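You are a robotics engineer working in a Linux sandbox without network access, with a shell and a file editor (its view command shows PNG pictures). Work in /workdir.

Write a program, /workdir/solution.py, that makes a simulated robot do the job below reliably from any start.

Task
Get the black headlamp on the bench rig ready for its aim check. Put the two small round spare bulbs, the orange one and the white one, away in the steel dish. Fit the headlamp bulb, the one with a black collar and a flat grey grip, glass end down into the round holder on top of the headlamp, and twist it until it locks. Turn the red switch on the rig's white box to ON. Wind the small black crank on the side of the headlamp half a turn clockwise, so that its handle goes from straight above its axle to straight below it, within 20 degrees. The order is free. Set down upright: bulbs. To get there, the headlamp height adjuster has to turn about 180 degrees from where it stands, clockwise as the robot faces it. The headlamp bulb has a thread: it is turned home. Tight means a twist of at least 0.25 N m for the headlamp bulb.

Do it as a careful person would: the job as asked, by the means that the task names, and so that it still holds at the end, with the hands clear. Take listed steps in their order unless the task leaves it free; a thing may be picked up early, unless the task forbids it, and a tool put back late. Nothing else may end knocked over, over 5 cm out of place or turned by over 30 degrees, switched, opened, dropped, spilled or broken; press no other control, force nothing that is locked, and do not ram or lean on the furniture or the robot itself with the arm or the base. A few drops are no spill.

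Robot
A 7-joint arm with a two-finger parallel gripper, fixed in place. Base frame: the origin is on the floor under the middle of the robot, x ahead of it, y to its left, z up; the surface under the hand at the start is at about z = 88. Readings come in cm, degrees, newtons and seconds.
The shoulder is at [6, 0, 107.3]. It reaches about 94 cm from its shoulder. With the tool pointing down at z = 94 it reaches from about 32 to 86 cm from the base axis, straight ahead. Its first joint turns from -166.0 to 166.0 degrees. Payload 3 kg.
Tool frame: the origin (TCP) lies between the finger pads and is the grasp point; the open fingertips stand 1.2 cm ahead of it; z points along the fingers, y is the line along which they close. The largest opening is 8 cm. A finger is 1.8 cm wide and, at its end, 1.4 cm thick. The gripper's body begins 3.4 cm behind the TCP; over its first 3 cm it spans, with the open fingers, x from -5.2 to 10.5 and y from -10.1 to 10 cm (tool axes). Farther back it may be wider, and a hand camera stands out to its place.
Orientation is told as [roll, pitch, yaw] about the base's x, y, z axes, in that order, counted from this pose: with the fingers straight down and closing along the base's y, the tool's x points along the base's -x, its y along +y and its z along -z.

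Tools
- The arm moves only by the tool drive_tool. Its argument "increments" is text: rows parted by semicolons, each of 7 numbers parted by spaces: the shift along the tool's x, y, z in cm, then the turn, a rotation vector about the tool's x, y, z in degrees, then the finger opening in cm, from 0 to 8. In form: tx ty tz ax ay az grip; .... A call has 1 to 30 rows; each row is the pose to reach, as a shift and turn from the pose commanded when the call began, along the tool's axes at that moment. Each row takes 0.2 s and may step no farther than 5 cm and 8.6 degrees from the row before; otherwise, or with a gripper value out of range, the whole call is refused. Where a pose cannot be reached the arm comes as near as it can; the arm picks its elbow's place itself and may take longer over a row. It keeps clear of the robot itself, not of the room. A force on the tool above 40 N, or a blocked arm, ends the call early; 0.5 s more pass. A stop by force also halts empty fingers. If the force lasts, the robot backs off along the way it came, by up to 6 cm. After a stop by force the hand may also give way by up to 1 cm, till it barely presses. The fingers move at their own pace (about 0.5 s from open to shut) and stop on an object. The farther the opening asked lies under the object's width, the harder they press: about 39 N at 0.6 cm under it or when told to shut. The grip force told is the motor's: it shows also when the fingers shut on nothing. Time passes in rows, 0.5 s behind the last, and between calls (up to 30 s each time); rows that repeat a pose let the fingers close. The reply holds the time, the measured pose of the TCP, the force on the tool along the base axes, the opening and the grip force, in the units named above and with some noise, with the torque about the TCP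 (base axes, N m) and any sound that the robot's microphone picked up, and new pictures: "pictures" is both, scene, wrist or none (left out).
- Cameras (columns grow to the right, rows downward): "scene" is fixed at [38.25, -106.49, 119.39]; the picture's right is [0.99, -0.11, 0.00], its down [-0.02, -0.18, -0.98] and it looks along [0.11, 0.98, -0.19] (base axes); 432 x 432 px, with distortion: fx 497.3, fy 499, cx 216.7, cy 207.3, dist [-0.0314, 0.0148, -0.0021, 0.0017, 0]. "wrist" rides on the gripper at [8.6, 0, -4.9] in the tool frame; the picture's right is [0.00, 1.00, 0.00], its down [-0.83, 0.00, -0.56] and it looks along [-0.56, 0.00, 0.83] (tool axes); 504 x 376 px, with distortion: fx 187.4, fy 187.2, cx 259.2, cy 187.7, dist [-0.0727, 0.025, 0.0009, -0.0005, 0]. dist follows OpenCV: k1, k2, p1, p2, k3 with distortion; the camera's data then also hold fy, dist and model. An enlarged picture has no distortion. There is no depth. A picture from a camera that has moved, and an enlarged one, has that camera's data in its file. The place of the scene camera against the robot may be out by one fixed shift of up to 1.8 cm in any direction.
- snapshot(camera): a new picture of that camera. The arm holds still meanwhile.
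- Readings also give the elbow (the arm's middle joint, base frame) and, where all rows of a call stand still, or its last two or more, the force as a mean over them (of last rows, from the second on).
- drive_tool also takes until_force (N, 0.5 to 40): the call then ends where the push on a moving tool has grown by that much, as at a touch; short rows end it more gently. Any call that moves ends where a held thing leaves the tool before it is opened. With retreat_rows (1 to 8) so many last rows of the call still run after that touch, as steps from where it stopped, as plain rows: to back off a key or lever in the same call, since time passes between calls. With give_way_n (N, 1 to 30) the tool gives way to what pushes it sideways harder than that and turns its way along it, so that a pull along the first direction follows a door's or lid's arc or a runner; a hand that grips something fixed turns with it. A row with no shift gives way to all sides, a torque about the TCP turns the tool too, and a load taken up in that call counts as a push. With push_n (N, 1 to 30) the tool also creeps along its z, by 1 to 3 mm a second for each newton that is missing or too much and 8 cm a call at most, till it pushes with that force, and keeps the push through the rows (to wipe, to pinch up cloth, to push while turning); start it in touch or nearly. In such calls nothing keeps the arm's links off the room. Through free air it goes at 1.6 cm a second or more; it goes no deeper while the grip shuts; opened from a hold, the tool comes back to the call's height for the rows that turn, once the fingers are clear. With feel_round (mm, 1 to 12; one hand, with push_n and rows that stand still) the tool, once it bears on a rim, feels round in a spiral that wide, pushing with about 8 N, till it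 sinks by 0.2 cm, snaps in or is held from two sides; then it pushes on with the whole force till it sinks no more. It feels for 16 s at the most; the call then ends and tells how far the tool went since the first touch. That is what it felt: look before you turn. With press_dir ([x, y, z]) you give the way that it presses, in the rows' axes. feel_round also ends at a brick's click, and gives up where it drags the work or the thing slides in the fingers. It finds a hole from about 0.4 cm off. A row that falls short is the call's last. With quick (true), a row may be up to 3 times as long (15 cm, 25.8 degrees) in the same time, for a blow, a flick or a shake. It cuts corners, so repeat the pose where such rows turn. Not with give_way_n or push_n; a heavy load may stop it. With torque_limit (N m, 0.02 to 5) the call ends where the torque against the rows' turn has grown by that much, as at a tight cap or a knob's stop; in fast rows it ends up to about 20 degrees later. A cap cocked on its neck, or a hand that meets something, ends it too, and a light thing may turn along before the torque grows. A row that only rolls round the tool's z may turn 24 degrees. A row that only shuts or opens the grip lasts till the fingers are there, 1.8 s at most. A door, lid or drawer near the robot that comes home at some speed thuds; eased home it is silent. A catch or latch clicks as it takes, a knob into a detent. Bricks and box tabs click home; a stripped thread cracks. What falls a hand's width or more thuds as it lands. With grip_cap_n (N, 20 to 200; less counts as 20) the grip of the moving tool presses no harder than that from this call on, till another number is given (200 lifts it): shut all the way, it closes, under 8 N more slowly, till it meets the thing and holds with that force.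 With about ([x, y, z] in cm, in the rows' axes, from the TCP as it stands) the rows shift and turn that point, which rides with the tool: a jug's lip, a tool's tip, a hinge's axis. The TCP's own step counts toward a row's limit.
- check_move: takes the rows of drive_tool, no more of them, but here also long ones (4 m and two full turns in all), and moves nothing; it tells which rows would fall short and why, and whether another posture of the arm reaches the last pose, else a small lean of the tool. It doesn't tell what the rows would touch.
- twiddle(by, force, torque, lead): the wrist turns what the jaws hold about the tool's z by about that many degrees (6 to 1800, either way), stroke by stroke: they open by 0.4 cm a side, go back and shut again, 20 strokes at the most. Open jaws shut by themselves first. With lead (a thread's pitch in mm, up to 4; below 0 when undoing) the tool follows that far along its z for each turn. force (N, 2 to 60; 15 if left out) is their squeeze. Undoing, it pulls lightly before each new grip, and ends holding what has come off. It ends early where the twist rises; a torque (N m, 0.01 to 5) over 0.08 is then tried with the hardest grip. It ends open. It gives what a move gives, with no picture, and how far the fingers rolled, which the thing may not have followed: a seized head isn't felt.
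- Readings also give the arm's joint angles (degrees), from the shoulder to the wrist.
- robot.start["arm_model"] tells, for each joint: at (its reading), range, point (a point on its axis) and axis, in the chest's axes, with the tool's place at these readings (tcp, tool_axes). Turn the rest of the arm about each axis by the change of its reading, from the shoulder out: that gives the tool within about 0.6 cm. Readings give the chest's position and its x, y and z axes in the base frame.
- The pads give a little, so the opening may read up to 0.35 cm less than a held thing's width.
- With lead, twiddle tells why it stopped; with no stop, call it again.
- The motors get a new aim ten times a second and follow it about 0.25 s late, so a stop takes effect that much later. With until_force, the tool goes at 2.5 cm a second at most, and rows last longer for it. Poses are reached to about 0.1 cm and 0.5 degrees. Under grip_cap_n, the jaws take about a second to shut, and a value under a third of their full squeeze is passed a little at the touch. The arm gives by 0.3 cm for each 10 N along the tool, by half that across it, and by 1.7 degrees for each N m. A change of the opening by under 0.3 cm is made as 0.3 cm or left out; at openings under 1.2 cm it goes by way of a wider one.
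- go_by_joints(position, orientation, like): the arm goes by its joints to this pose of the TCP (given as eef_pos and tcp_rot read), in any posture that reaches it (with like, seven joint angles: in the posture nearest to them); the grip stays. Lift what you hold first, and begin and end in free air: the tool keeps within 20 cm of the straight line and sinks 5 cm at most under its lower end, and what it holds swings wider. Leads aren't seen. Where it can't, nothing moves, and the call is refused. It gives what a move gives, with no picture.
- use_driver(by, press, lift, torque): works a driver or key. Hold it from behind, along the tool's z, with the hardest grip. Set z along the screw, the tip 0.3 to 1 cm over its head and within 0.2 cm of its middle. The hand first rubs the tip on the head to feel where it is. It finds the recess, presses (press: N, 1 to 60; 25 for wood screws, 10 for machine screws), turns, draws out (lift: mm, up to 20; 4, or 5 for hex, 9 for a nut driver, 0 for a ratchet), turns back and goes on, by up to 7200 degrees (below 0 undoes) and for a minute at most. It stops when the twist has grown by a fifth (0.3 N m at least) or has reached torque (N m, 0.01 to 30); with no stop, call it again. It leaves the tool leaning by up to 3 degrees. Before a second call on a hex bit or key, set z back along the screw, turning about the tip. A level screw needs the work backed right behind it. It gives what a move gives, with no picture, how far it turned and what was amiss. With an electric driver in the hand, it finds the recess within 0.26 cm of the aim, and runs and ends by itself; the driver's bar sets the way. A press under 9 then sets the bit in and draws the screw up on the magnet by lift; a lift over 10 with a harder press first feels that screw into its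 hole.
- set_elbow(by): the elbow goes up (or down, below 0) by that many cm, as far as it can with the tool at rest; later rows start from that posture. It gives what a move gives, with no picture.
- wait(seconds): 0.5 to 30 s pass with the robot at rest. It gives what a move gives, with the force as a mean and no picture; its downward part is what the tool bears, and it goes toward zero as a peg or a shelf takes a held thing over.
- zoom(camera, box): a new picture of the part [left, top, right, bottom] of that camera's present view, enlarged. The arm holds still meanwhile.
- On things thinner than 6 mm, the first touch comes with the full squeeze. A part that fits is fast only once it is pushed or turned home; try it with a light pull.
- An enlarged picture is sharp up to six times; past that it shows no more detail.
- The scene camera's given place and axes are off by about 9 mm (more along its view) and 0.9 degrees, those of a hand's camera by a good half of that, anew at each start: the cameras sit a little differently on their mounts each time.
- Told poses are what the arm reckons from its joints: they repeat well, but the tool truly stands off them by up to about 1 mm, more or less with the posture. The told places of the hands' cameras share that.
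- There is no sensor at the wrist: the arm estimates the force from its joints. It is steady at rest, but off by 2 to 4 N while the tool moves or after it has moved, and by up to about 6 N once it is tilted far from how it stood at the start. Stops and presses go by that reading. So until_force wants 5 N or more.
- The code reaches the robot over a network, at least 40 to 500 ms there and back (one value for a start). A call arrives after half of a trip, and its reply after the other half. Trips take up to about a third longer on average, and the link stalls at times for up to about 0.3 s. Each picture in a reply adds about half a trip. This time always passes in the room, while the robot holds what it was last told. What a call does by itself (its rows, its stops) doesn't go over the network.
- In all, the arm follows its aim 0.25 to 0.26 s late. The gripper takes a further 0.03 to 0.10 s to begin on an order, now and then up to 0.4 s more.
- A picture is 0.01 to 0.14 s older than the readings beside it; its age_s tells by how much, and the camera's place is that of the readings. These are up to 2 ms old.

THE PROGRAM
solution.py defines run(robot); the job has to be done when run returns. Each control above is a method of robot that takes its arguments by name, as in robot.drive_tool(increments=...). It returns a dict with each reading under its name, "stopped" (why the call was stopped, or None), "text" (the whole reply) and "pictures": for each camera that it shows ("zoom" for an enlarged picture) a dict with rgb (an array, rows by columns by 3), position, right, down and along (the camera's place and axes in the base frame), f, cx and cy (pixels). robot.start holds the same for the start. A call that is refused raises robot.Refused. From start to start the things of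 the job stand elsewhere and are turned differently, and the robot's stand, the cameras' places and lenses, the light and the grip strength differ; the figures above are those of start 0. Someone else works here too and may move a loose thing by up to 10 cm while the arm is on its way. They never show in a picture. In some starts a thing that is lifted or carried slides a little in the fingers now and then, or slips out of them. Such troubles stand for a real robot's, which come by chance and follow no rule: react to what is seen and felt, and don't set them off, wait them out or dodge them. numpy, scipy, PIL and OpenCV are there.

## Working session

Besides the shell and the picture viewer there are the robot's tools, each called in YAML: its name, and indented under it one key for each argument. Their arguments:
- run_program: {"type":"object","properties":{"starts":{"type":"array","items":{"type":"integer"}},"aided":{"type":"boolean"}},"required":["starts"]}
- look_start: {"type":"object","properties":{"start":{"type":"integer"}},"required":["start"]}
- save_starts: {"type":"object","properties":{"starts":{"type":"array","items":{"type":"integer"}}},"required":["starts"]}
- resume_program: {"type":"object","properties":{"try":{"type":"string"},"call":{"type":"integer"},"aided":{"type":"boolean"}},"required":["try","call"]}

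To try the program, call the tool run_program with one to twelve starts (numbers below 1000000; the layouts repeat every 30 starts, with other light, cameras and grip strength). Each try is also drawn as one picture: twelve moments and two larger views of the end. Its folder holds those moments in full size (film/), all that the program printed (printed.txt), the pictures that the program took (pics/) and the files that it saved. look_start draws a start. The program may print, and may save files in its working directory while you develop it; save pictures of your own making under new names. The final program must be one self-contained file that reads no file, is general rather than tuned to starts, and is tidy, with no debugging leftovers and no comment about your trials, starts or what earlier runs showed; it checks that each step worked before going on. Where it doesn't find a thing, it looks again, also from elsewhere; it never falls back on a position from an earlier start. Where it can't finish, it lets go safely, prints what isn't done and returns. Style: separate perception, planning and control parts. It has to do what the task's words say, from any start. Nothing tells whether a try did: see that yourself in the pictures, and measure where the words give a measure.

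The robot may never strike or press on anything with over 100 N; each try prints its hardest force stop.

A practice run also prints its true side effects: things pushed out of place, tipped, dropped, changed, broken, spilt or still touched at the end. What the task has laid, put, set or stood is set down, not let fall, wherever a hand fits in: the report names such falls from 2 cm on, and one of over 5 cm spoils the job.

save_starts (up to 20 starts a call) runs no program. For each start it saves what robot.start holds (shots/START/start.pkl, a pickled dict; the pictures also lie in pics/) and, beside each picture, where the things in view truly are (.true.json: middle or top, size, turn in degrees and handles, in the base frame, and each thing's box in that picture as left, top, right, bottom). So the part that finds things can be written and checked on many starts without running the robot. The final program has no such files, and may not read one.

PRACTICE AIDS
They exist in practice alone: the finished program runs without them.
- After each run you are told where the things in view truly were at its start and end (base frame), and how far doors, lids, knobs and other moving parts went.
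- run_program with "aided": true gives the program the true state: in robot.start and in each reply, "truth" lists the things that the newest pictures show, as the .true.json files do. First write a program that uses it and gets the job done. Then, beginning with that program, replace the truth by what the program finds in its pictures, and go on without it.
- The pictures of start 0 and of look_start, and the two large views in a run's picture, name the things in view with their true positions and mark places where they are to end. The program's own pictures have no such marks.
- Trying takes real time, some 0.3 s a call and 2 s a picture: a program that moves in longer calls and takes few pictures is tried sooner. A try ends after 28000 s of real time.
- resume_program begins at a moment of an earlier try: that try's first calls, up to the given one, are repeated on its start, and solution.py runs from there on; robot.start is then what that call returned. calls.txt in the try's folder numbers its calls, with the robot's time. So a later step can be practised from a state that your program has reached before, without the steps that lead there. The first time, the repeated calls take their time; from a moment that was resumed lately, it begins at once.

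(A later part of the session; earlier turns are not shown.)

```bash
cd /workdir; cat src/00_head.py src/10_model.py src/20_view.py
```

```text
"""Gets the headlamp on the bench rig ready for its aim check.

Lengths are in cm, angles in degrees and forces in N. The rig frame has its origin on the
floor under the bulb holder, x into the bench, y to the left and z up.
"""
import functools
import itertools
from dataclasses import dataclass

import cv2
import numpy as np
from scipy import ndimage
from scipy.optimize import least_squares
from scipy.spatial.transform import Rotation

X, Y, Z = np.eye(3)


class Failed(Exception):
    """A step did not work."""


# ======================================================================================
# Geometry
# ======================================================================================

def unit(v):
    v = np.asarray(v, float)
    return v / np.linalg.norm(v, axis=-1, keepdims=True)


def turn(axis, degrees):
    """Rotation matrix about an axis."""
    return Rotation.from_rotvec(np.radians(degrees) * unit(axis)).as_matrix()


def rotvec(matrix):
    """Rotation vector of a rotation matrix, in degrees."""
    return np.degrees(Rotation.from_matrix(matrix).as_rotvec())


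def from_rotvec(degrees):
    return Rotation.from_rotvec(np.radians(degrees)).as_matrix()


def wrap(degrees, period=360.0):
    return (degrees + period / 2) % period - period / 2


def heading(v):
    return np.degrees(np.arctan2(v[1], v[0]))


class Pose:
    """A rigid transform: place p and axes R."""

    def __init__(self, p=(0, 0, 0), R=np.eye(3)):
        self.p, self.R = np.array(p, float), np.array(R, float)

    def __call__(self, points):
        return np.asarray(points, float) @ self.R.T + self.p

    def __matmul__(self, other):
        return Pose(self(other.p), self.R @ other.R)

    def inv(self):
        return Pose(-self.R.T @ self.p, self.R.T)

    def shifted(self, by):
        return Pose(self.p + by, self.R)

    def turned(self, axis, degrees, about=None):
        about = self.p if about is None else np.asarray(about, float)
        R = turn(axis, degrees)
        return Pose(about + R @ (self.p - about), R @ self.R)

    def nudged(self, six):
        """Shifted and turned by a small amount along and about its own axes."""
        return self @ Pose(six[:3], from_rotvec(six[3:6]))

    def toward(self, other, share):
        return Pose(self.p + share * (other.p - self.p),
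                    self.R @ from_rotvec(share * rotvec(self.R.T @ other.R)))

    def gap_to(self, other):
        return np.linalg.norm(other.p - self.p), np.linalg.norm(rotvec(self.R.T @ other.R))


def upright(p, yaw=0.0):
    return Pose(p, turn(Z, yaw))


FINGERS_DOWN = np.diag([-1.0, 1.0, -1.0])


def tool_pose(p, azimuth, lean=0.0, roll=0.0):
    """Fingers down, then leant forward to the azimuth; at roll 0 the camera trails."""
    return Pose(p, turn(Z, azimuth) @ turn(Y, -lean) @ FINGERS_DOWN @ turn(Z, roll))


def subdivide(poses, step, swing):
    """The poses after the first on the straight ways between the given ones."""
    rows = []
    for a, b in zip(poses, poses[1:]):
        distance, angle = a.gap_to(b)
        count = int(np.ceil(max(distance / step, angle / swing, 1)))
        rows += [a.toward(b, (k + 1) / count) for k in range(count)]
    return rows



# ======================================================================================
# What the things look like (rig frame)
# ======================================================================================

BENCH_Z = 88.0
BENCH_X = (-48.0, -17.0)
BENCH_Y = (-48.0, 48.0)

LABEL_X, LABEL_Y, LABEL_Z = -14.1, (-37.88, -30.12), (93.05, 99.95)
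SWITCH_AXLE = np.array([-14.1, -34.0, 96.0])
SWITCH_OFF, SWITCH_ON = -45.0, 45.0
SWITCH_FRONT_X, SWITCH_THICKNESS = -16.9, 1.06

CRANK_AXLE = np.array([-12.1, -1.0, 99.0])
CRANK_RADIUS, HANDLE_RADIUS, HANDLE_X = 3.8, 1.06, (-22.1, -14.3)

HOLDER_TOP, HOLDER_BORE, HOLDER_RADIUS = 107.7, 1.7, 2.4
SEAT_Z = 105.3

# The headlamp bulb's frame: origin at its foot, z up to the grip, y across the flat grip.
CAGE_RADIUS, COLLAR_RADIUS, COLLAR_Z = 1.3, 1.95, (2.7, 3.7)
TAB_HALF_WIDTH, TAB_THICKNESS, TAB_TOP = 1.65, 1.2, 6.3

GLOBE_RADIUS, SPARE_DROOP = 1.22, 8.0
DISH_RADIUS, DISH_HEIGHT, DISH_FLOOR = 7.4, 4.2, 0.5


@dataclass
class Part:
    """A convex piece of a thing, and the tone in which it stands out from its ground."""
    corners: np.ndarray
    tone: str
    weight: float = 1.0
    solid: bool = True


def lathe(profile, frame=Pose(), sides=24):
    """The corners of a body of revolution about z; the profile holds (z, radius) pairs."""
    angles = np.linspace(0, 2 * np.pi, sides, endpoint=False)
    return frame([(r * np.cos(a), r * np.sin(a), z) for z, r in profile for a in angles])


def block(*spans):
    return np.array(list(itertools.product(*spans)), float)


LABEL = Part(block([0], np.subtract(LABEL_Y, SWITCH_AXLE[1]), np.subtract(LABEL_Z, SWITCH_AXLE[2])), "warm")
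POINTER = Part(lathe([(LABEL_X - SWITCH_FRONT_X, 0.22)], Pose(1.45 * Z, turn(Y, -90))), "cool")
HOLDER = [Part(lathe([(0, HOLDER_BORE)]), "dark"), Part(lathe([(0, HOLDER_RADIUS)]), "any", 0.5, False)]
HANDLE = Part(lathe([(CRANK_AXLE[0] - x, HANDLE_RADIUS) for x in (HANDLE_X[0], -15.5)],
                    Pose(CRANK_RADIUS * Z, turn(Y, -90))), "any")


@dataclass
class Kind:
    """A loose thing. Marks are (tone, points) by which it is spotted, at any of the yaws."""
    parts: list
    marks: list
    yaws: range
    rest_height: float = 0.0


def spare_kind(tone, globe_mark):
    """A lying spare bulb: origin in the middle of its globe, x from its base to the globe."""
    axis = Pose(R=turn(Y, 90 - SPARE_DROOP))
    pear = lathe(((1.2, 0.3), (0.85, 0.9), (0.3, 1.2), (-0.3, 1.2), (-1.85, 0.72)), axis)
    base = lathe(((-1.85, 0.73), (-3.55, 0.73)), axis)
    marks = [(globe_mark, block((-0.5, 0.5), (-0.5, 0.5), [0])), ("warm", axis(block([0], [0], (-2.4, -3.1))))]
    return Kind([Part(pear, tone), Part(base, "warm")], marks, range(0, 360, 20), GLOBE_RADIUS)


KINDS = {
    "orange bulb": spare_kind("warm", "red"),
    "white bulb": spare_kind("any", "pale"),
    "dish": Kind([Part(lathe([(DISH_HEIGHT, DISH_RADIUS)], sides=48), "any")],
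                 [("edge", lathe([(DISH_HEIGHT, DISH_RADIUS)]))], range(1)),
    "headlamp bulb": Kind(
        [Part(lathe([(z, COLLAR_RADIUS) for z in COLLAR_Z]), "dark"),
         Part(block((-TAB_HALF_WIDTH, TAB_HALF_WIDTH), (-TAB_THICKNESS / 2, TAB_THICKNESS / 2),
                    (COLLAR_Z[1], TAB_TOP)), "light")],
        [("dark", lathe([(3.3, 1.6)], sides=10)), ("light", block((-1, 0, 1), [0], (5.0, 5.8)))],
        range(0, 180, 30)),
}

# Opposite corners of the boxes that stand fast.
FIXTURES = {
    "bench": ((-48.5, -200, 0), (10, 200, BENCH_Z)),
    "wall": ((9, -200, 0), (40, 200, 300)),
    "rig plate": ((-16.1, -41.5, 80), (10, 11.1, 89.9)),
    "white box": ((-14.2, -41, 90), (4, -27, 108.5)),
    "headlamp": ((-12, -11, 92.3), (6, 7, 105)),
    "headlamp stand": ((-8, -6, 80), (3, 4.5, 93)),
    "blue plate": ((-20, 19.3, 80), (10, 100, 90.4)),
    "blue box": ((-19, 19.7, 90), (6, 50, 118)),
    "blue controls": ((-22.3, 21, 93.5), (-18, 50, 110.5)),
    "belt drive": ((-27, 42, 88), (10, 100, 114)),
    "load tester": ((-16, -200, 80), (10, -56.5, 112)),
    "cables": ((-42, -200, 80), (-12, -50.5, 90)),
}

# ======================================================================================
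# Perception
# ======================================================================================

class View:
    """A picture with its camera; `mount` corrects the told place of that camera."""

    def __init__(self, picture, mount=Pose(), hand_in_view=False):
        self.rgb = np.ascontiguousarray(picture["rgb"])
        axes = np.column_stack([picture["right"], picture["down"], picture["along"]])
        self.told = Pose(picture["position"], Rotation.from_matrix(axes).as_matrix())
        self.focal = np.array([picture["f"], picture.get("fy", picture["f"])], float)
        self.centre = np.array([picture["cx"], picture["cy"]], float)
        self.dist = np.array(picture.get("dist", np.zeros(5)), float)
        self.size = np.array(self.rgb.shape[1::-1])
        self.hand_in_view = hand_in_view
        self.mount = mount

    @property
    def pose(self):
        return self.told @ self.mount

    def _distort(self, x, y):
        k1, k2, p1, p2, k3 = self.dist
        r2 = np.minimum(x * x + y * y, 4.0)
        radial = 1 + r2 * (k1 + r2 * (k2 + r2 * k3))
        return (x * radial + 2 * p1 * x * y + p2 * (r2 + 2 * x * x),
                y * radial + p1 * (r2 + 2 * y * y) + 2 * p2 * x * y)

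    def project(self, points):
        local = self.pose.inv()(points)
        depth = np.maximum(local[..., 2], 1e-3)
        xy = np.stack(self._distort(local[..., 0] / depth, local[..., 1] / depth), -1)
        return xy * self.focal + self.centre

    def local_rays(self, pixels):
        seen = (np.asarray(pixels, float) - self.centre) / self.focal
        xy = seen.copy()
        for _ in range(12):
            xy += seen - np.stack(self._distort(xy[..., 0], xy[..., 1]), -1)
        return np.concatenate([xy, np.ones_like(xy[..., :1])], -1)

    def on_plane(self, pixels, height):
        """Where the rays through these pixels meet a level plane."""
        return meet_plane(self.pose, self.local_rays(pixels), height)

    def shows(self, points, margin=2.0):
        """Whether the points lie in the picture and clear of the open hand."""
        uv = self.project(points)
        inside = np.all((uv >= margin) & (uv <= self.size - 1 - margin), -1)
        inside &= self.pose.inv()(points)[..., 2] > 1.0
        if self.hand_in_view:
            x, y = np.moveaxis((uv - self.centre) / self.focal, -1, 0)
            inside &= (y < 0.2) | ((np.abs(x) < 0.22) & (y < 0.62))
        return inside

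    def sample(self, image, points):
        """The values of an image of this view at the given points in space."""
        uv = self.project(points).astype(np.float32)
        flat = uv.reshape(-1, uv.shape[-2], 2)
        values = cv2.remap(image, flat[..., 0], flat[..., 1], cv2.INTER_LINEAR,
                           borderMode=cv2.BORDER_REPLICATE)
        return values.reshape(uv.shape[:-1] + image.shape[2:])

    def tones(self):
        """The picture in several tones, on a log scale; "any" holds brightness and warmth."""
        red, green, blue = np.moveaxis(np.log(self.rgb.astype(np.float32) + 8.0), -1, 0)
        light, warm = (red + green + blue) / 3, red - blue
        light -= np.median(light)
        return {"light": light, "dark": -light, "warm": warm, "cool": -warm, "red": red - green,
                "pale": light - np.abs(warm), "edge": 3 * np.abs(light - blur(light, 1.5)),
                "any": np.dstack([light, warm])}

    def pixels_per_cm(self, point):
        return self.focal[0] / max(self.pose.inv()(point)[2], 1.0)


def meet_plane(camera, local_rays, height):
    rays = local_rays @ camera.R.T
    return camera.p + rays * ((height - camera.p[2]) / rays[..., 2])[..., None]


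def level_grid(frame, x_range, y_range, height, step):
    """Points of a level grid in a frame; rows run along its x and columns along its y."""
    xs, ys = np.meshgrid(np.arange(*x_range, step), np.arange(*y_range, step), indexing="ij")
    return frame(np.stack([xs, ys, np.full_like(xs, height)], -1))


def blur(image, sigma):
    return cv2.GaussianBlur(image, (0, 0), sigma)



def climb(score, guesses, spread, rounds=7, count=240):
    """The parameters that score best, sought ever closer round the best guesses so far."""
    random = np.random.default_rng(0)
    tries = np.atleast_2d(guesses).astype(float)
    for k in range(rounds + 1):
        scores = np.concatenate([score(part) for part in np.array_split(tries, len(tries) // 2000 + 1)])
        order = np.argsort(-scores)[:8]
        best, top = tries[order], scores[order[0]]
        noise = random.normal(size=(count, tries.shape[1])) * np.multiply(spread, 0.6 ** k)
        tries = np.vstack([best, best[np.arange(count) % len(best)] + noise])
    return best[0], top
```

```bash
cd /workdir; cat src/22_calib.py src/23_fit.py src/24_rig.py src/26_loose.py
```

```text
# ---- The hand camera's mount, from marks on the bench seen from several poses ---------

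def bench_texture(view, grid):
    """The bench top from above with its shading taken out, and where that is valid."""
    valid = view.shows(grid) & (np.linalg.norm(grid - view.pose.p, axis=-1) < 55)
    grey = view.sample(view.tones["light"], grid)
    return blur(grey, 1.0) - blur(grey, 6.0), valid


def peak_offset(three):
    bend = three[0] - 2 * three[1] + three[2]
    return 0.5 * (three[0] - three[2]) / bend if bend < 0 else 0.0


def match_marks(first, second, reach, half=12):
    """Pairs of grid places (row, column) that show the same mark in two textures."""
    (image_a, valid_a), (image_b, valid_b) = first, second
    window = np.ones((2 * half + 1,) * 2, np.uint8)
    usable = cv2.erode((valid_a & valid_b).astype(np.uint8), window, borderValue=0)
    corners = cv2.goodFeaturesToTrack(image_a, 60, 0.004, half, mask=usable, blockSize=15)
    padded = np.pad(image_b, reach)
    pairs = []
    for col, row in ([] if corners is None else corners.reshape(-1, 2).astype(int)):
        patch = image_a[row - half:row + half + 1, col - half:col + half + 1]
        area = padded[row - half:row + half + 1 + 2 * reach, col - half:col + half + 1 + 2 * reach]
        score = cv2.matchTemplate(area, patch, cv2.TM_CCOEFF_NORMED)
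        r, c = np.unravel_index(score.argmax(), score.shape)
        if score[r, c] > 0.8 and 0 < r < 2 * reach and 0 < c < 2 * reach:
            pairs.append([row, col, row + r - reach + peak_offset(score[r - 1:r + 2, c]),
                          col + c - reach + peak_offset(score[r, c - 1:c + 2])])
    return np.reshape(pairs, (-1, 2, 2))


def calibrate_mount(views, rig):
    """The mount and bench height at which the views agree on the marks, and their count."""
    step, spread = 0.15, np.array([0.5, 0.5, 0.5, 0.5, 0.5, 0.5, 0.3])
    guess = np.zeros(7)
    for reach, scales in ((22, (1.0, 0.3, 0.1)), (6, (0.1, 0.04)), (4, (0.04,))):
        height = BENCH_Z + guess[6]
        grid = level_grid(rig, BENCH_X, BENCH_Y, height, step)
        textures = [bench_texture(view, grid) for view in views]
        links = []
        for i, j in itertools.combinations(range(len(views)), 2):
            cells = match_marks(textures[i], textures[j], reach)
            flat = cells * step + [BENCH_X[0], BENCH_Y[0]]
            points = rig(np.concatenate([flat, np.full((len(cells), 2, 1), height)], -1))
            links.append([(views[k].told, views[k].pose.inv()(points[:, side]))
                          for side, k in enumerate((i, j))])

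        def misses(g):
            mount = Pose().nudged(g)
            ends = [[meet_plane(told @ mount, rays, BENCH_Z + g[6]) for told, rays in link]
                    for link in links]
            return np.concatenate([(a - b)[:, :2] for a, b in ends])

        for scale in scales:
            guess = least_squares(lambda g: np.append(misses(g), 0.5 * scale * g / spread),
                                  guess, loss="cauchy", f_scale=scale).x
        for view in views:
            view.mount = Pose().nudged(guess)
    agreeing = int(np.sum(np.linalg.norm(misses(guess), axis=1) < 0.12))
    return Pose().nudged(guess), BENCH_Z + guess[6], agreeing



# ---- Fitting the outline of a thing to pictures --------------------------------------

def outline(parts, eye, count=48):
    """For each part, points on the visible stretches of its outline and the ways outward."""
    middles = [part.corners.mean(0) for part in parts]
    ahead = unit(np.mean(middles, 0) - eye)
    across = np.linalg.svd(ahead[None])[2][1:]

    def flat(points):
        return (100 * (points - eye) @ across.T / ((points - eye) @ ahead)[:, None]).astype(np.float32)

    rings = [part.corners[cv2.convexHull(flat(part.corners), returnPoints=False)[:, 0]] for part in parts]
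    edges = []
    for ring, middle in zip(rings, middles):
        closed = np.vstack([ring, ring[:1]])
        marks = np.append(0, np.cumsum(np.linalg.norm(np.diff(flat(closed), axis=0), axis=1)))
        at = (np.arange(count) + 0.5) / count * marks[-1]
        points = np.column_stack([np.interp(at, marks, column) for column in closed.T])
        outward = unit(np.cross(np.diff(closed, axis=0)[np.searchsorted(marks, at) - 1], points - eye))
        outward *= np.sign(np.sum(outward * (points - middle), 1, keepdims=True))
        seen = np.ones(count, bool)
        for other, cover, its_middle in zip(parts, rings, middles):
            if other.solid and np.linalg.norm(its_middle - eye) < np.linalg.norm(middle - eye):
                seen &= [cv2.pointPolygonTest(flat(cover), point.tolist(), False) < 0 for point in flat(points)]
        edges.append((points[seen], outward[seen]))
    return edges


def outline_score(views, parts, pose, width):
    """A function that rates small changes of a pose by the contrast across its outlines."""
    probes = []
    for view in views:
        for part, (points, outward) in zip(parts, outline(parts, pose.inv()(view.pose.p))):
            seen = view.shows(pose(points))
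            if seen.sum() > 3:
                scale = view.pixels_per_cm(pose(points[seen]).mean(0))
                reach = max(width, 1.2 / scale) * outward[seen]
                image = blur(view.tones[part.tone], max(0.6 * width * scale, 0.7))
                probes.append((view, image, part, np.vstack([points[seen] - reach, points[seen] + reach])))

    def score(changes):
        turns, total = from_rotvec(changes[:, 3:]), np.zeros(len(changes))
        for view, image, part, points in probes:
            moved = pose(np.einsum("mij,nj->mni", turns, points) + changes[:, None, :3])
            inner, outer = np.split(view.sample(image, moved), 2, axis=1)
            step = np.linalg.norm(inner - outer, axis=-1) if part.tone == "any" else inner - outer
            total += part.weight * np.sum(step / (np.abs(step) + 0.25), 1)
        return total / (sum(part.weight * len(points) / 2 for *_, part, points in probes) + 10)

    return score


def fit(views, parts, pose, spread, widths=(0.3, 0.12, 0.05)):
    """The pose that suits the pictures best, and how well: 0 is no outline, 1 a perfect one.

    `spread` tells how far off the first pose may be, along and about its own axes.
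    """
    for width in widths:
        score = outline_score(views, parts, pose, width)
        change, quality = climb(score, np.zeros(6), np.multiply(spread, width / widths[0]), 6, 160)
        pose = pose.nudged(change)
    return pose, quality


# ---- The rig ---------------------------------------------------------------------------

def box_faces(xs, ys, zs):
    """Points spread over the top, the front and the sides of a box, and their normals."""
    low, high = np.transpose([xs, ys, zs])
    shares = np.linspace(0.1, 0.9, 3)
    faces = [(low + np.insert(pair, axis, end) * (high - low), np.eye(3)[axis] * (2 * end - 1))
             for axis, end in ((0, 0), (1, 0), (1, 1), (2, 1))
             for pair in itertools.product(shares, shares)]
    return np.array(faces).transpose(1, 0, 2)


def rig_paint():
    """Patches of the rig: their tone, its least value, their points and their normals."""
    label = block([LABEL_X], np.add(LABEL_Y, (0.8, -0.8)), np.linspace(*np.add(LABEL_Z, (0.8, -0.8)), 3))
    margin = block([LABEL_X], np.add(LABEL_Y, (-1.4, 1.4)), np.linspace(*LABEL_Z, 3))
    return [("warm", 0.55, label, np.tile(-X, (6, 1))),
            ("cool", -0.4, margin, np.tile(-X, (6, 1))),
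            ("light", -0.3, margin, np.tile(-X, (6, 1))),
            ("red", 0.55, SWITCH_AXLE - np.outer((0.8, 1.6, 2.4), X), np.zeros((3, 3))),
            ("dark", 0.3, *box_faces((-12, 5), (-8.5, 7), (93, 105))),
            ("cool", 0.2, *box_faces((-19, 5), (19.7, 40), (111, 118)))]


def find_rig(views):
    """The rig's rough pose, and how well its worst patch fits (-1 to 1).

    Each red spot is tried as the rig's switch, with the rig facing every way.
    """
    patches = [([np.clip((blur(view.tones[tone], 1.2) - least) / 0.2, -1, 1) for view in views], *shape)
               for tone, least, *shape in rig_paint()]

    def fits(tries):
        turns, rows = from_rotvec(np.outer(tries[:, 2], Z)), []
        for images, points, normals in patches:
            points = np.einsum("mij,nj->mni", turns, points - SWITCH_AXLE * (X + Y))
            points += (tries * (X + Y))[:, None]
            normals = np.einsum("mij,nj->mni", turns, normals)
            total, count = 0, 2
            for view, image in zip(views, images):
                seen = view.shows(points) & (np.sum((view.pose.p - points) * normals, -1) >= 0)
                total, count = total + np.sum(view.sample(image, points) * seen, 1), count + seen.sum(1)
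            rows.append(total / count)
        return np.array(rows)

    spots = [view.on_plane(pixel, SWITCH_AXLE[2]) for view in views for pixel in
             cv2.connectedComponentsWithStats(np.uint8(blur(view.tones["red"], 1.0) > 0.7))[3][1:]]
    guesses = [(*spot[:2], yaw) for spot in spots if np.linalg.norm(spot[:2]) < 120 for yaw in range(0, 360, 6)]
    if not guesses:
        return None, -1.0
    best, _ = climb(lambda tries: fits(tries).sum(0), guesses, (1.2, 1.2, 4.0))
    return upright(best * (X + Y), best[2]) @ Pose(-SWITCH_AXLE * (X + Y)), fits(best[None]).min()


# ---- Loose things ----------------------------------------------------------------------

def mark_evidence(kind, view, places):
    """How strongly a view shows a thing's marks: one row for each yaw, one column a place."""
    scale = view.focal[0] / max(view.pose.p[2] - BENCH_Z, 8.0)
    groups = []
    for tone, points in kind.marks:
        image = blur(view.tones[tone], 1.0) - blur(view.tones[tone], 2.0 * scale)
        image = image / (np.abs(image) + 0.25)
        groups.append([view.sample(image, places[:, None] + points @ turn(Z, yaw).T).mean(1)
                       for yaw in kind.yaws])
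    return np.min(groups, 0) + 0.3 * np.mean(groups, 0)


def spot(kind, views, room, count):
    """The likeliest poses of a thing on the bench, well apart from one another."""
    places = level_grid(room.rig, (-49, -3), (-52, 52), BENCH_Z, 0.5).reshape(-1, 3)
    places[:, 2] = (room.support(places) if kind.rest_height else room.rig.p[2] + BENCH_Z) + kind.rest_height
    total, looks = np.zeros((len(kind.yaws), len(places))), np.full(len(places), 0.5)
    for view in views:
        middles = places + np.mean([points.mean(0)[2] for _, points in kind.marks]) * Z
        seen = view.shows(middles, 6) & ~room.hides(view.pose.p, middles)
        seen &= np.linalg.norm(middles - view.pose.p, axis=1) < 55
        if seen.any():
            total[:, seen] += mark_evidence(kind, view, places[seen])
            looks += seen
    evidence, found = total / looks, []
    for _ in range(count):
        yaw, place = np.unravel_index(evidence.argmax(), evidence.shape)
        found.append((upright(places[place], kind.yaws[yaw]), evidence[yaw, place]))
        evidence[:, np.linalg.norm(places - places[place], axis=1) < 2.5] = -np.inf
    return found
```

```bash
cd /workdir; cat src/40_arm.py src/42_plan.py
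```

```text
# ======================================================================================
# Planning
# ======================================================================================

def finger_spheres(opening):
    """Rows of x, y, z and radius, in the tool frame, that fill the fingers."""
    parts = ((0.45, 0.75, 0.5), (0.95, 0.75, 0.5), (0.7, -0.1, 0.65),
             (1.1, -1.2, 0.65), (1.7, -2.2, 0.65), (1.9, -3.1, 0.7))
    return np.array([(x, side * (opening / 2 + out), z, radius)
                     for side in (-1, 1) for x in (-0.45, 0.45) for out, z, radius in parts])


def hand_spheres():
    """The same for the gripper's body, its camera and the flange."""
    rows = [(x, y, -4.9, 1.5) for x in (-0.7, 0.7) for y in np.linspace(-8.6, 8.6, 13)]
    rows += [(0, y, z, radius) for z, radius in ((-6.6, 2.6), (-8.6, 3.0))
             for y in np.linspace(radius - 10.3, 10.3 - radius, 8)]
    rows += [(-4.5, y, z, 0.85) for y in (-1.9, 0, 1.9) for z in (-5.2, -7.6)]
    rows += [(*(turn(Y, 34) @ corner + (9.25, 0, -6.5)), 0.55)
             for corner in itertools.product((-0.8, 0.8), repeat=3)]
    rows += [(7.2, 0, -7.5, 0.8), (5.8, 0, -8.2, 0.8), (4.4, 0, -8.9, 0.8)]
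    rows += [(0, 0, z, 4.6) for z in (-13.5, -17, -20.7, -24.5)]
    rows += [(x, y, z, radius) for x in (-2.1, 0, 2.1)
             for y, z, radius in ((-5.6, -12.7, 2.1), (-7.8, -12.2, 1.5))]
    return np.array(rows + [(0, 8.6, -10.2, 2.0)])


HAND = hand_spheres()
NO_LOAD = np.empty((0, 4))
MAST = np.array([-14.5, 17.0, 0.0])


def placed(spheres, poses):
    """The spheres at each of the poses."""
    centres = np.array([pose(spheres[:, :3]) for pose in poses])
    return np.dstack([centres, np.broadcast_to(spheres[:, 3], centres.shape[:2])])


def outside(beyond):
    """Signed distance from a box, given how far a point lies beyond it along each axis."""
    return np.linalg.norm(np.maximum(beyond, 0), axis=-1) + np.minimum(beyond.max(-1), 0)


class Kinematics:
    """The arm's chain, for trying a way before it is driven."""

    STRAIGHT_ELBOW = 27.0

    def __init__(self, start):
        model = start["arm_model"]
        chest = Pose(start["chest position"], np.transpose(start["chest axes"]))
        self.at = np.array(model["at"])
        self.low, self.high = np.transpose(model["range"])
        self.low[3] = self.STRAIGHT_ELBOW
        self.points = chest(model["point"])
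        self.axes = unit(model["axis"]) @ chest.R.T
        tool_axes = Rotation.from_matrix(np.transpose(model["tool_axes"])).as_matrix()
        self.tool = chest @ Pose(model["tcp"], tool_axes)
        self.shoulder = self.points[0]

    def chain(self, joints):
        """The tool's pose, and a point and the direction of each joint's axis."""
        turns = from_rotvec(self.axes * (joints - self.at)[:, None])
        R, p = np.eye(3), np.zeros(3)
        points, axes = np.empty((7, 3)), np.empty((7, 3))
        for k in range(7):
            points[k], axes[k] = R @ self.points[k] + p, R @ self.axes[k]
            R = R @ turns[k]
            p = points[k] - R @ self.points[k]
        return Pose(p, R) @ self.tool, points, axes

    def jacobian(self, joints):
        tool, points, axes = self.chain(joints)
        return tool, np.vstack([np.cross(axes, tool.p - points).T / 50, axes.T])

    def follow(self, joints, goal):
        """The joints that reach a nearby pose with the least motion, or None."""
        for _ in range(12):
            tool, J = self.jacobian(joints)
            error = np.append((goal.p - tool.p) / 50, np.radians(rotvec(goal.R @ tool.R.T)))
            if np.abs(error).max() < 1e-3:
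                return joints
            step = J.T @ np.linalg.solve(J @ J.T + 1e-4 * np.eye(6), error)
            joints = joints + np.degrees(step) * min(1.0, 0.3 / np.abs(step).max())
        return None

    def track(self, joints, poses):
        """The joints at each of the poses in turn, or None if one is out of reach."""
        track = []
        for pose in poses:
            joints = self.follow(joints, pose)
            if joints is None or self.margin(joints) < 0:
                return None
            track.append(joints)
        return track

    def plain_posture(self, goal):
        """Joints for a pose with the elbow up over the arm's plane, or None."""
        joints = np.array([heading(goal.p - self.shoulder), -10, 0, 110, 0, 80, 0])
        tool = self.chain(joints)[0]
        joints[6] -= wrap(heading(goal.R[:, 1]) - heading(tool.R[:, 1]))
        for pose in subdivide([self.chain(joints)[0], goal], 10, 15):
            joints = self.follow(joints, pose)
            if joints is None:
                return None
        middle = (self.low[6] + self.high[6]) / 2
        return np.append(joints[:6], middle + wrap(joints[6] - middle))

    def swivels(self, joints, goal, steps=5):
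        """These joints, then others for the same pose with the elbow ever farther out."""
        yield joints
        way = np.linalg.svd(self.jacobian(joints)[1])[2][-1]
        fronts = [(joints, way), (joints, -way)]
        for _ in range(steps):
            reached, fronts = fronts, []
            for joints, last_way in reached:
                way = np.linalg.svd(self.jacobian(joints)[1])[2][-1]
                way *= np.sign(way @ last_way)
                joints = self.follow(joints + 20 * way, goal)
                if joints is not None:
                    fronts.append((joints, way))
                    yield joints

    def margin(self, joints):
        """Degrees left to the nearest joint limit or to the stretched elbow."""
        return min((joints - self.low).min(), (self.high - joints).min())

    def link_spheres(self, joints):
        """Spheres that fill the wrist, the forearm and the elbow."""
        _, points, axes = self.chain(joints)
        wrist, along, side = points[5], axes[4], axes[5]
        parts = ((0, -0.8, 5.0), (0, 4, 5.2), (0, 8.2, 5.0), (6, 9, 3.4), (11, 8.3, 3.4),
                 (17, 5, 4.6), (22, 0, 5.8), (30, 0, 5.8))
        rows = [(*(wrist - back * along + out * side), radius) for back, out, radius in parts]
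        return np.array(rows + [(*points[3], 8.5), (*(points[0] + 24 * axes[2]), 6.5)])


def crank_handle(angle, x):
    """The handle's axis at depth x, with the crank wound clockwise from straight up."""
    return x * X + CRANK_AXLE * (Y + Z) + CRANK_RADIUS * turn(X, angle)[:, 2]


class Room:
    """The obstacles round the rig: boxes, and tubes given as (frame, bore, radius, length)."""

    def __init__(self, rig, shoulder):
        self.rig = rig
        self.tubes = {"holder": (Pose((0, 0, 100)), 0.0, HOLDER_RADIUS, HOLDER_TOP - 100),
                      "switch": (Pose(SWITCH_AXLE, turn(Y, -90)), 0.0, 2.0, 2.9),
                      "hub": (Pose(CRANK_AXLE, turn(Y, -90)), 0.0, 1.35, 2.9)}
        self.put("robot", shoulder * (X + Y), 10.0, shoulder[2] + 6)
        self.put("mast", MAST, 3.0, 165.0)
        self.put("mast head", MAST + 152 * Z, 10.0, 16.0)
        self.set_crank(0.0)

    def set_crank(self, angle):
        root = crank_handle(angle, CRANK_AXLE[0])
        self.tubes["handle"] = (Pose(root, turn(Y, -90)), 0.0, HANDLE_RADIUS, root[0] - HANDLE_X[0])

    def put(self, name, foot, radius, height, bore=0.0):
        self.tubes[name] = (Pose(self.rig.inv()(foot)), bore, radius, height)

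    def remove(self, name):
        self.tubes.pop(name, None)

    def floor(self):
        """The height above which the hand is clear of loose things, wherever they are."""
        standing = "headlamp bulb" in self.tubes and self.tubes["headlamp bulb"][0].p[2] < SEAT_Z - 1
        return BENCH_Z + (TAB_TOP if standing else DISH_HEIGHT) + 0.8

    def gaps(self, spheres, ignore=()):
        """The distance of each sphere from each obstacle."""
        centres, radii = self.rig.inv()(spheres[..., :3]), spheres[..., 3]
        gaps = {}
        for name, (low, high) in FIXTURES.items():
            if name not in ignore:
                gaps[name] = outside(np.maximum(low - centres, centres - high)) - radii
        for name, (frame, bore, radius, length) in self.tubes.items():
            if name not in ignore:
                x, y, z = np.moveaxis(frame.inv()(centres), -1, 0)
                r = np.hypot(x, y)
                beyond = np.stack([np.maximum(r - radius, bore - r if bore else -radius),
                                   np.maximum(-z, z - length)], -1)
                gaps[name] = outside(beyond) - radii
        return gaps

    def clearance(self, spheres, ignore=()):
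        """The least gap within each set of spheres."""
        return np.min([gap.min(-1) for gap in self.gaps(spheres, ignore).values()], 0)

    def support(self, points):
        """The height of what a small thing would lie on at each of the points."""
        x, y, _ = np.moveaxis(self.rig.inv()(points), -1, 0)
        height = np.full(x.shape, BENCH_Z)
        for low, high in (FIXTURES["rig plate"], FIXTURES["blue plate"]):
            height[(x > low[0]) & (y > low[1]) & (y < high[1])] = high[2]
        if "dish" in self.tubes:
            frame, bore, *_ = self.tubes["dish"]
            height[np.hypot(x - frame.p[0], y - frame.p[1]) < bore] += DISH_FLOOR
        return height + self.rig.p[2]

    def hides(self, eye, points):
        """Whether one of the big boxes lies between a camera and each point."""
        eye, points = self.rig.inv()(eye), self.rig.inv()(points)
        hidden = np.zeros(points.shape[:-1], bool)
        for name in ("white box", "headlamp", "blue box"):
            low, high = ((np.array(corner) - eye) / (points - eye + 1e-9) for corner in FIXTURES[name])
            enters, leaves = np.minimum(low, high).max(-1), np.maximum(low, high).min(-1)
            hidden |= (enters < leaves) & (enters < 1) & (leaves > 0)
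        return hidden


# ---- Choosing among manoeuvres, and the way to them ----------------------------------

@dataclass
class Leg:
    """Poses to go through, with the opening, the load and what these may touch."""
    poses: list
    opening: float
    touches: tuple = ()
    load: np.ndarray = None


@dataclass
class Manoeuvre:
    """Legs that begin at a stage in free air."""
    stage: Pose
    legs: list
    cost: float = 0.0
    joints: np.ndarray = None
    clearance: float = 0.0


class Planner:
    """Tries motions on a model of the arm and the room."""

    LEAST_CLEARANCE, GOOD_CLEARANCE = 0.3, 1.5
    LEAST_MARGIN, GOOD_MARGIN = 4.0, 18.0

    def __init__(self, arm, room):
        self.arm, self.room = arm, room

    def hand_clearance(self, poses, opening, touches=(), load=None):
        """The clearance of the hand and its load at each pose."""
        front = np.vstack([finger_spheres(opening), NO_LOAD if load is None else load])
        return np.minimum(self.room.clearance(placed(HAND, poses)),
                          self.room.clearance(placed(front, poses), touches))

    def link_clearance(self, track):
        return self.room.clearance(np.array([self.arm.link_spheres(q) for q in track])).min()

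    def strain(self, clearance, margin=np.inf):
        """The cost of coming near things or joint limits."""
        if clearance < self.LEAST_CLEARANCE or margin < self.LEAST_MARGIN:
            return np.inf
        return (4 * max(self.GOOD_CLEARANCE - clearance, 0) ** 2
                + (max(self.GOOD_MARGIN - margin, 0) / 8) ** 2)

    def sweep(self, manoeuvre):
        """The poses along a manoeuvre, and the hand's least clearance there."""
        poses, clearance = [manoeuvre.stage], np.inf
        for leg in manoeuvre.legs:
            more = subdivide([poses[-1], *leg.poses], 1.5, 8.0)
            gaps = self.hand_clearance([poses[-1], *more], leg.opening, leg.touches, leg.load)
            poses, clearance = poses + more, min(clearance, gaps.min())
        return poses, clearance

    def arm_strain(self, joints, poses):
        track = self.arm.track(joints, [*poses[:-1:2], poses[-1]])
        if track is None:
            return np.inf
        return self.strain(self.link_clearance(track) - 0.3, min(map(self.arm.margin, track)))

    def posture(self, poses):
        """The best joints to begin these poses with, and their strain."""
        best, least = None, np.inf
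        plain = self.arm.plain_posture(poses[0])
        for rank, joints in enumerate([] if plain is None else self.arm.swivels(plain, poses[0])):
            if least <= 0.1 * rank:
                break
            strain = 0.1 * rank + self.arm_strain(joints, poses)
            if strain < least:
                best, least = joints, strain
        return best, least

    def choose(self, manoeuvres, patience=20):
        """The manoeuvre of least cost and strain; they have to come by rising cost."""
        best, least, rated = None, np.inf, []

        def settle(bound):
            nonlocal best, least, patience
            rated.sort(key=lambda entry: entry[0])
            while rated and rated[0][0] <= bound and rated[0][0] < least - 0.2 and patience > 0:
                cost, manoeuvre, poses = rated.pop(0)
                manoeuvre.joints, strain = self.posture(poses)
                patience -= 1 if best else 0.25
                if cost + strain < least:
                    best, least = manoeuvre, cost + strain

        for manoeuvre in manoeuvres:
            if manoeuvre.cost >= least - 0.2 or patience <= 0:
                break
            poses, manoeuvre.clearance = self.sweep(manoeuvre)
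            rated.append((manoeuvre.cost + self.strain(manoeuvre.clearance), manoeuvre, poses))
            settle(manoeuvre.cost + 0.5)
        settle(1e3)
        return best

    def ways(self, start, goal):
        """Lists of poses from start to goal: straight, then ever farther round."""
        def drawn_back(pose, x, z):
            place = self.room.rig.inv()(pose.p)
            return Pose(self.room.rig([min(place[0], x), place[1], max(place[2], z)]), pose.R)

        swing = wrap(heading(goal.R[:, 1]) - heading(start.R[:, 1]))
        for x, z in ((np.inf, 0), (-32, 0), (-32, 100), (np.inf, 112), (-36, 110),
                     (np.inf, 122), (-40, 122), (np.inf, 132)):
            first, last = drawn_back(start, x, z), drawn_back(goal, x, z)
            for yaw in (swing, swing - np.copysign(360, swing)):
                unswung = last.turned(Z, -yaw)
                middle = [first.toward(unswung, share).turned(Z, share * yaw)
                          for share in np.linspace(0, 1, 7)]
                yield [*middle, goal]

    def route(self, joints, start, goal, opening, load, floor):
        """A clear way that keeps the hand above `floor`, or None."""
        ends = self.hand_clearance([start, goal], opening, load=load).min()
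        wanted = min(2.5, ends - 0.15)
        parts = np.vstack([HAND, finger_spheres(opening), NO_LOAD if load is None else load])

        def lowest(poses):
            spheres = placed(parts, poses)
            return (spheres[..., 2] - spheres[..., 3]).min()

        floor = min(floor, lowest([start, goal]) - 0.15)
        least_margin = min(self.LEAST_MARGIN + 4, self.arm.margin(joints) - 1)
        for way in self.ways(start, goal):
            poses = subdivide([start, *way], 3.0, 10.0)
            if self.hand_clearance(poses, opening, load=load).min() < wanted or lowest(poses) < floor:
                continue
            track = self.arm.track(joints, poses)
            if track and min(map(self.arm.margin, track)) > least_margin and self.link_clearance(track) > 2:
                return way
        return None
```

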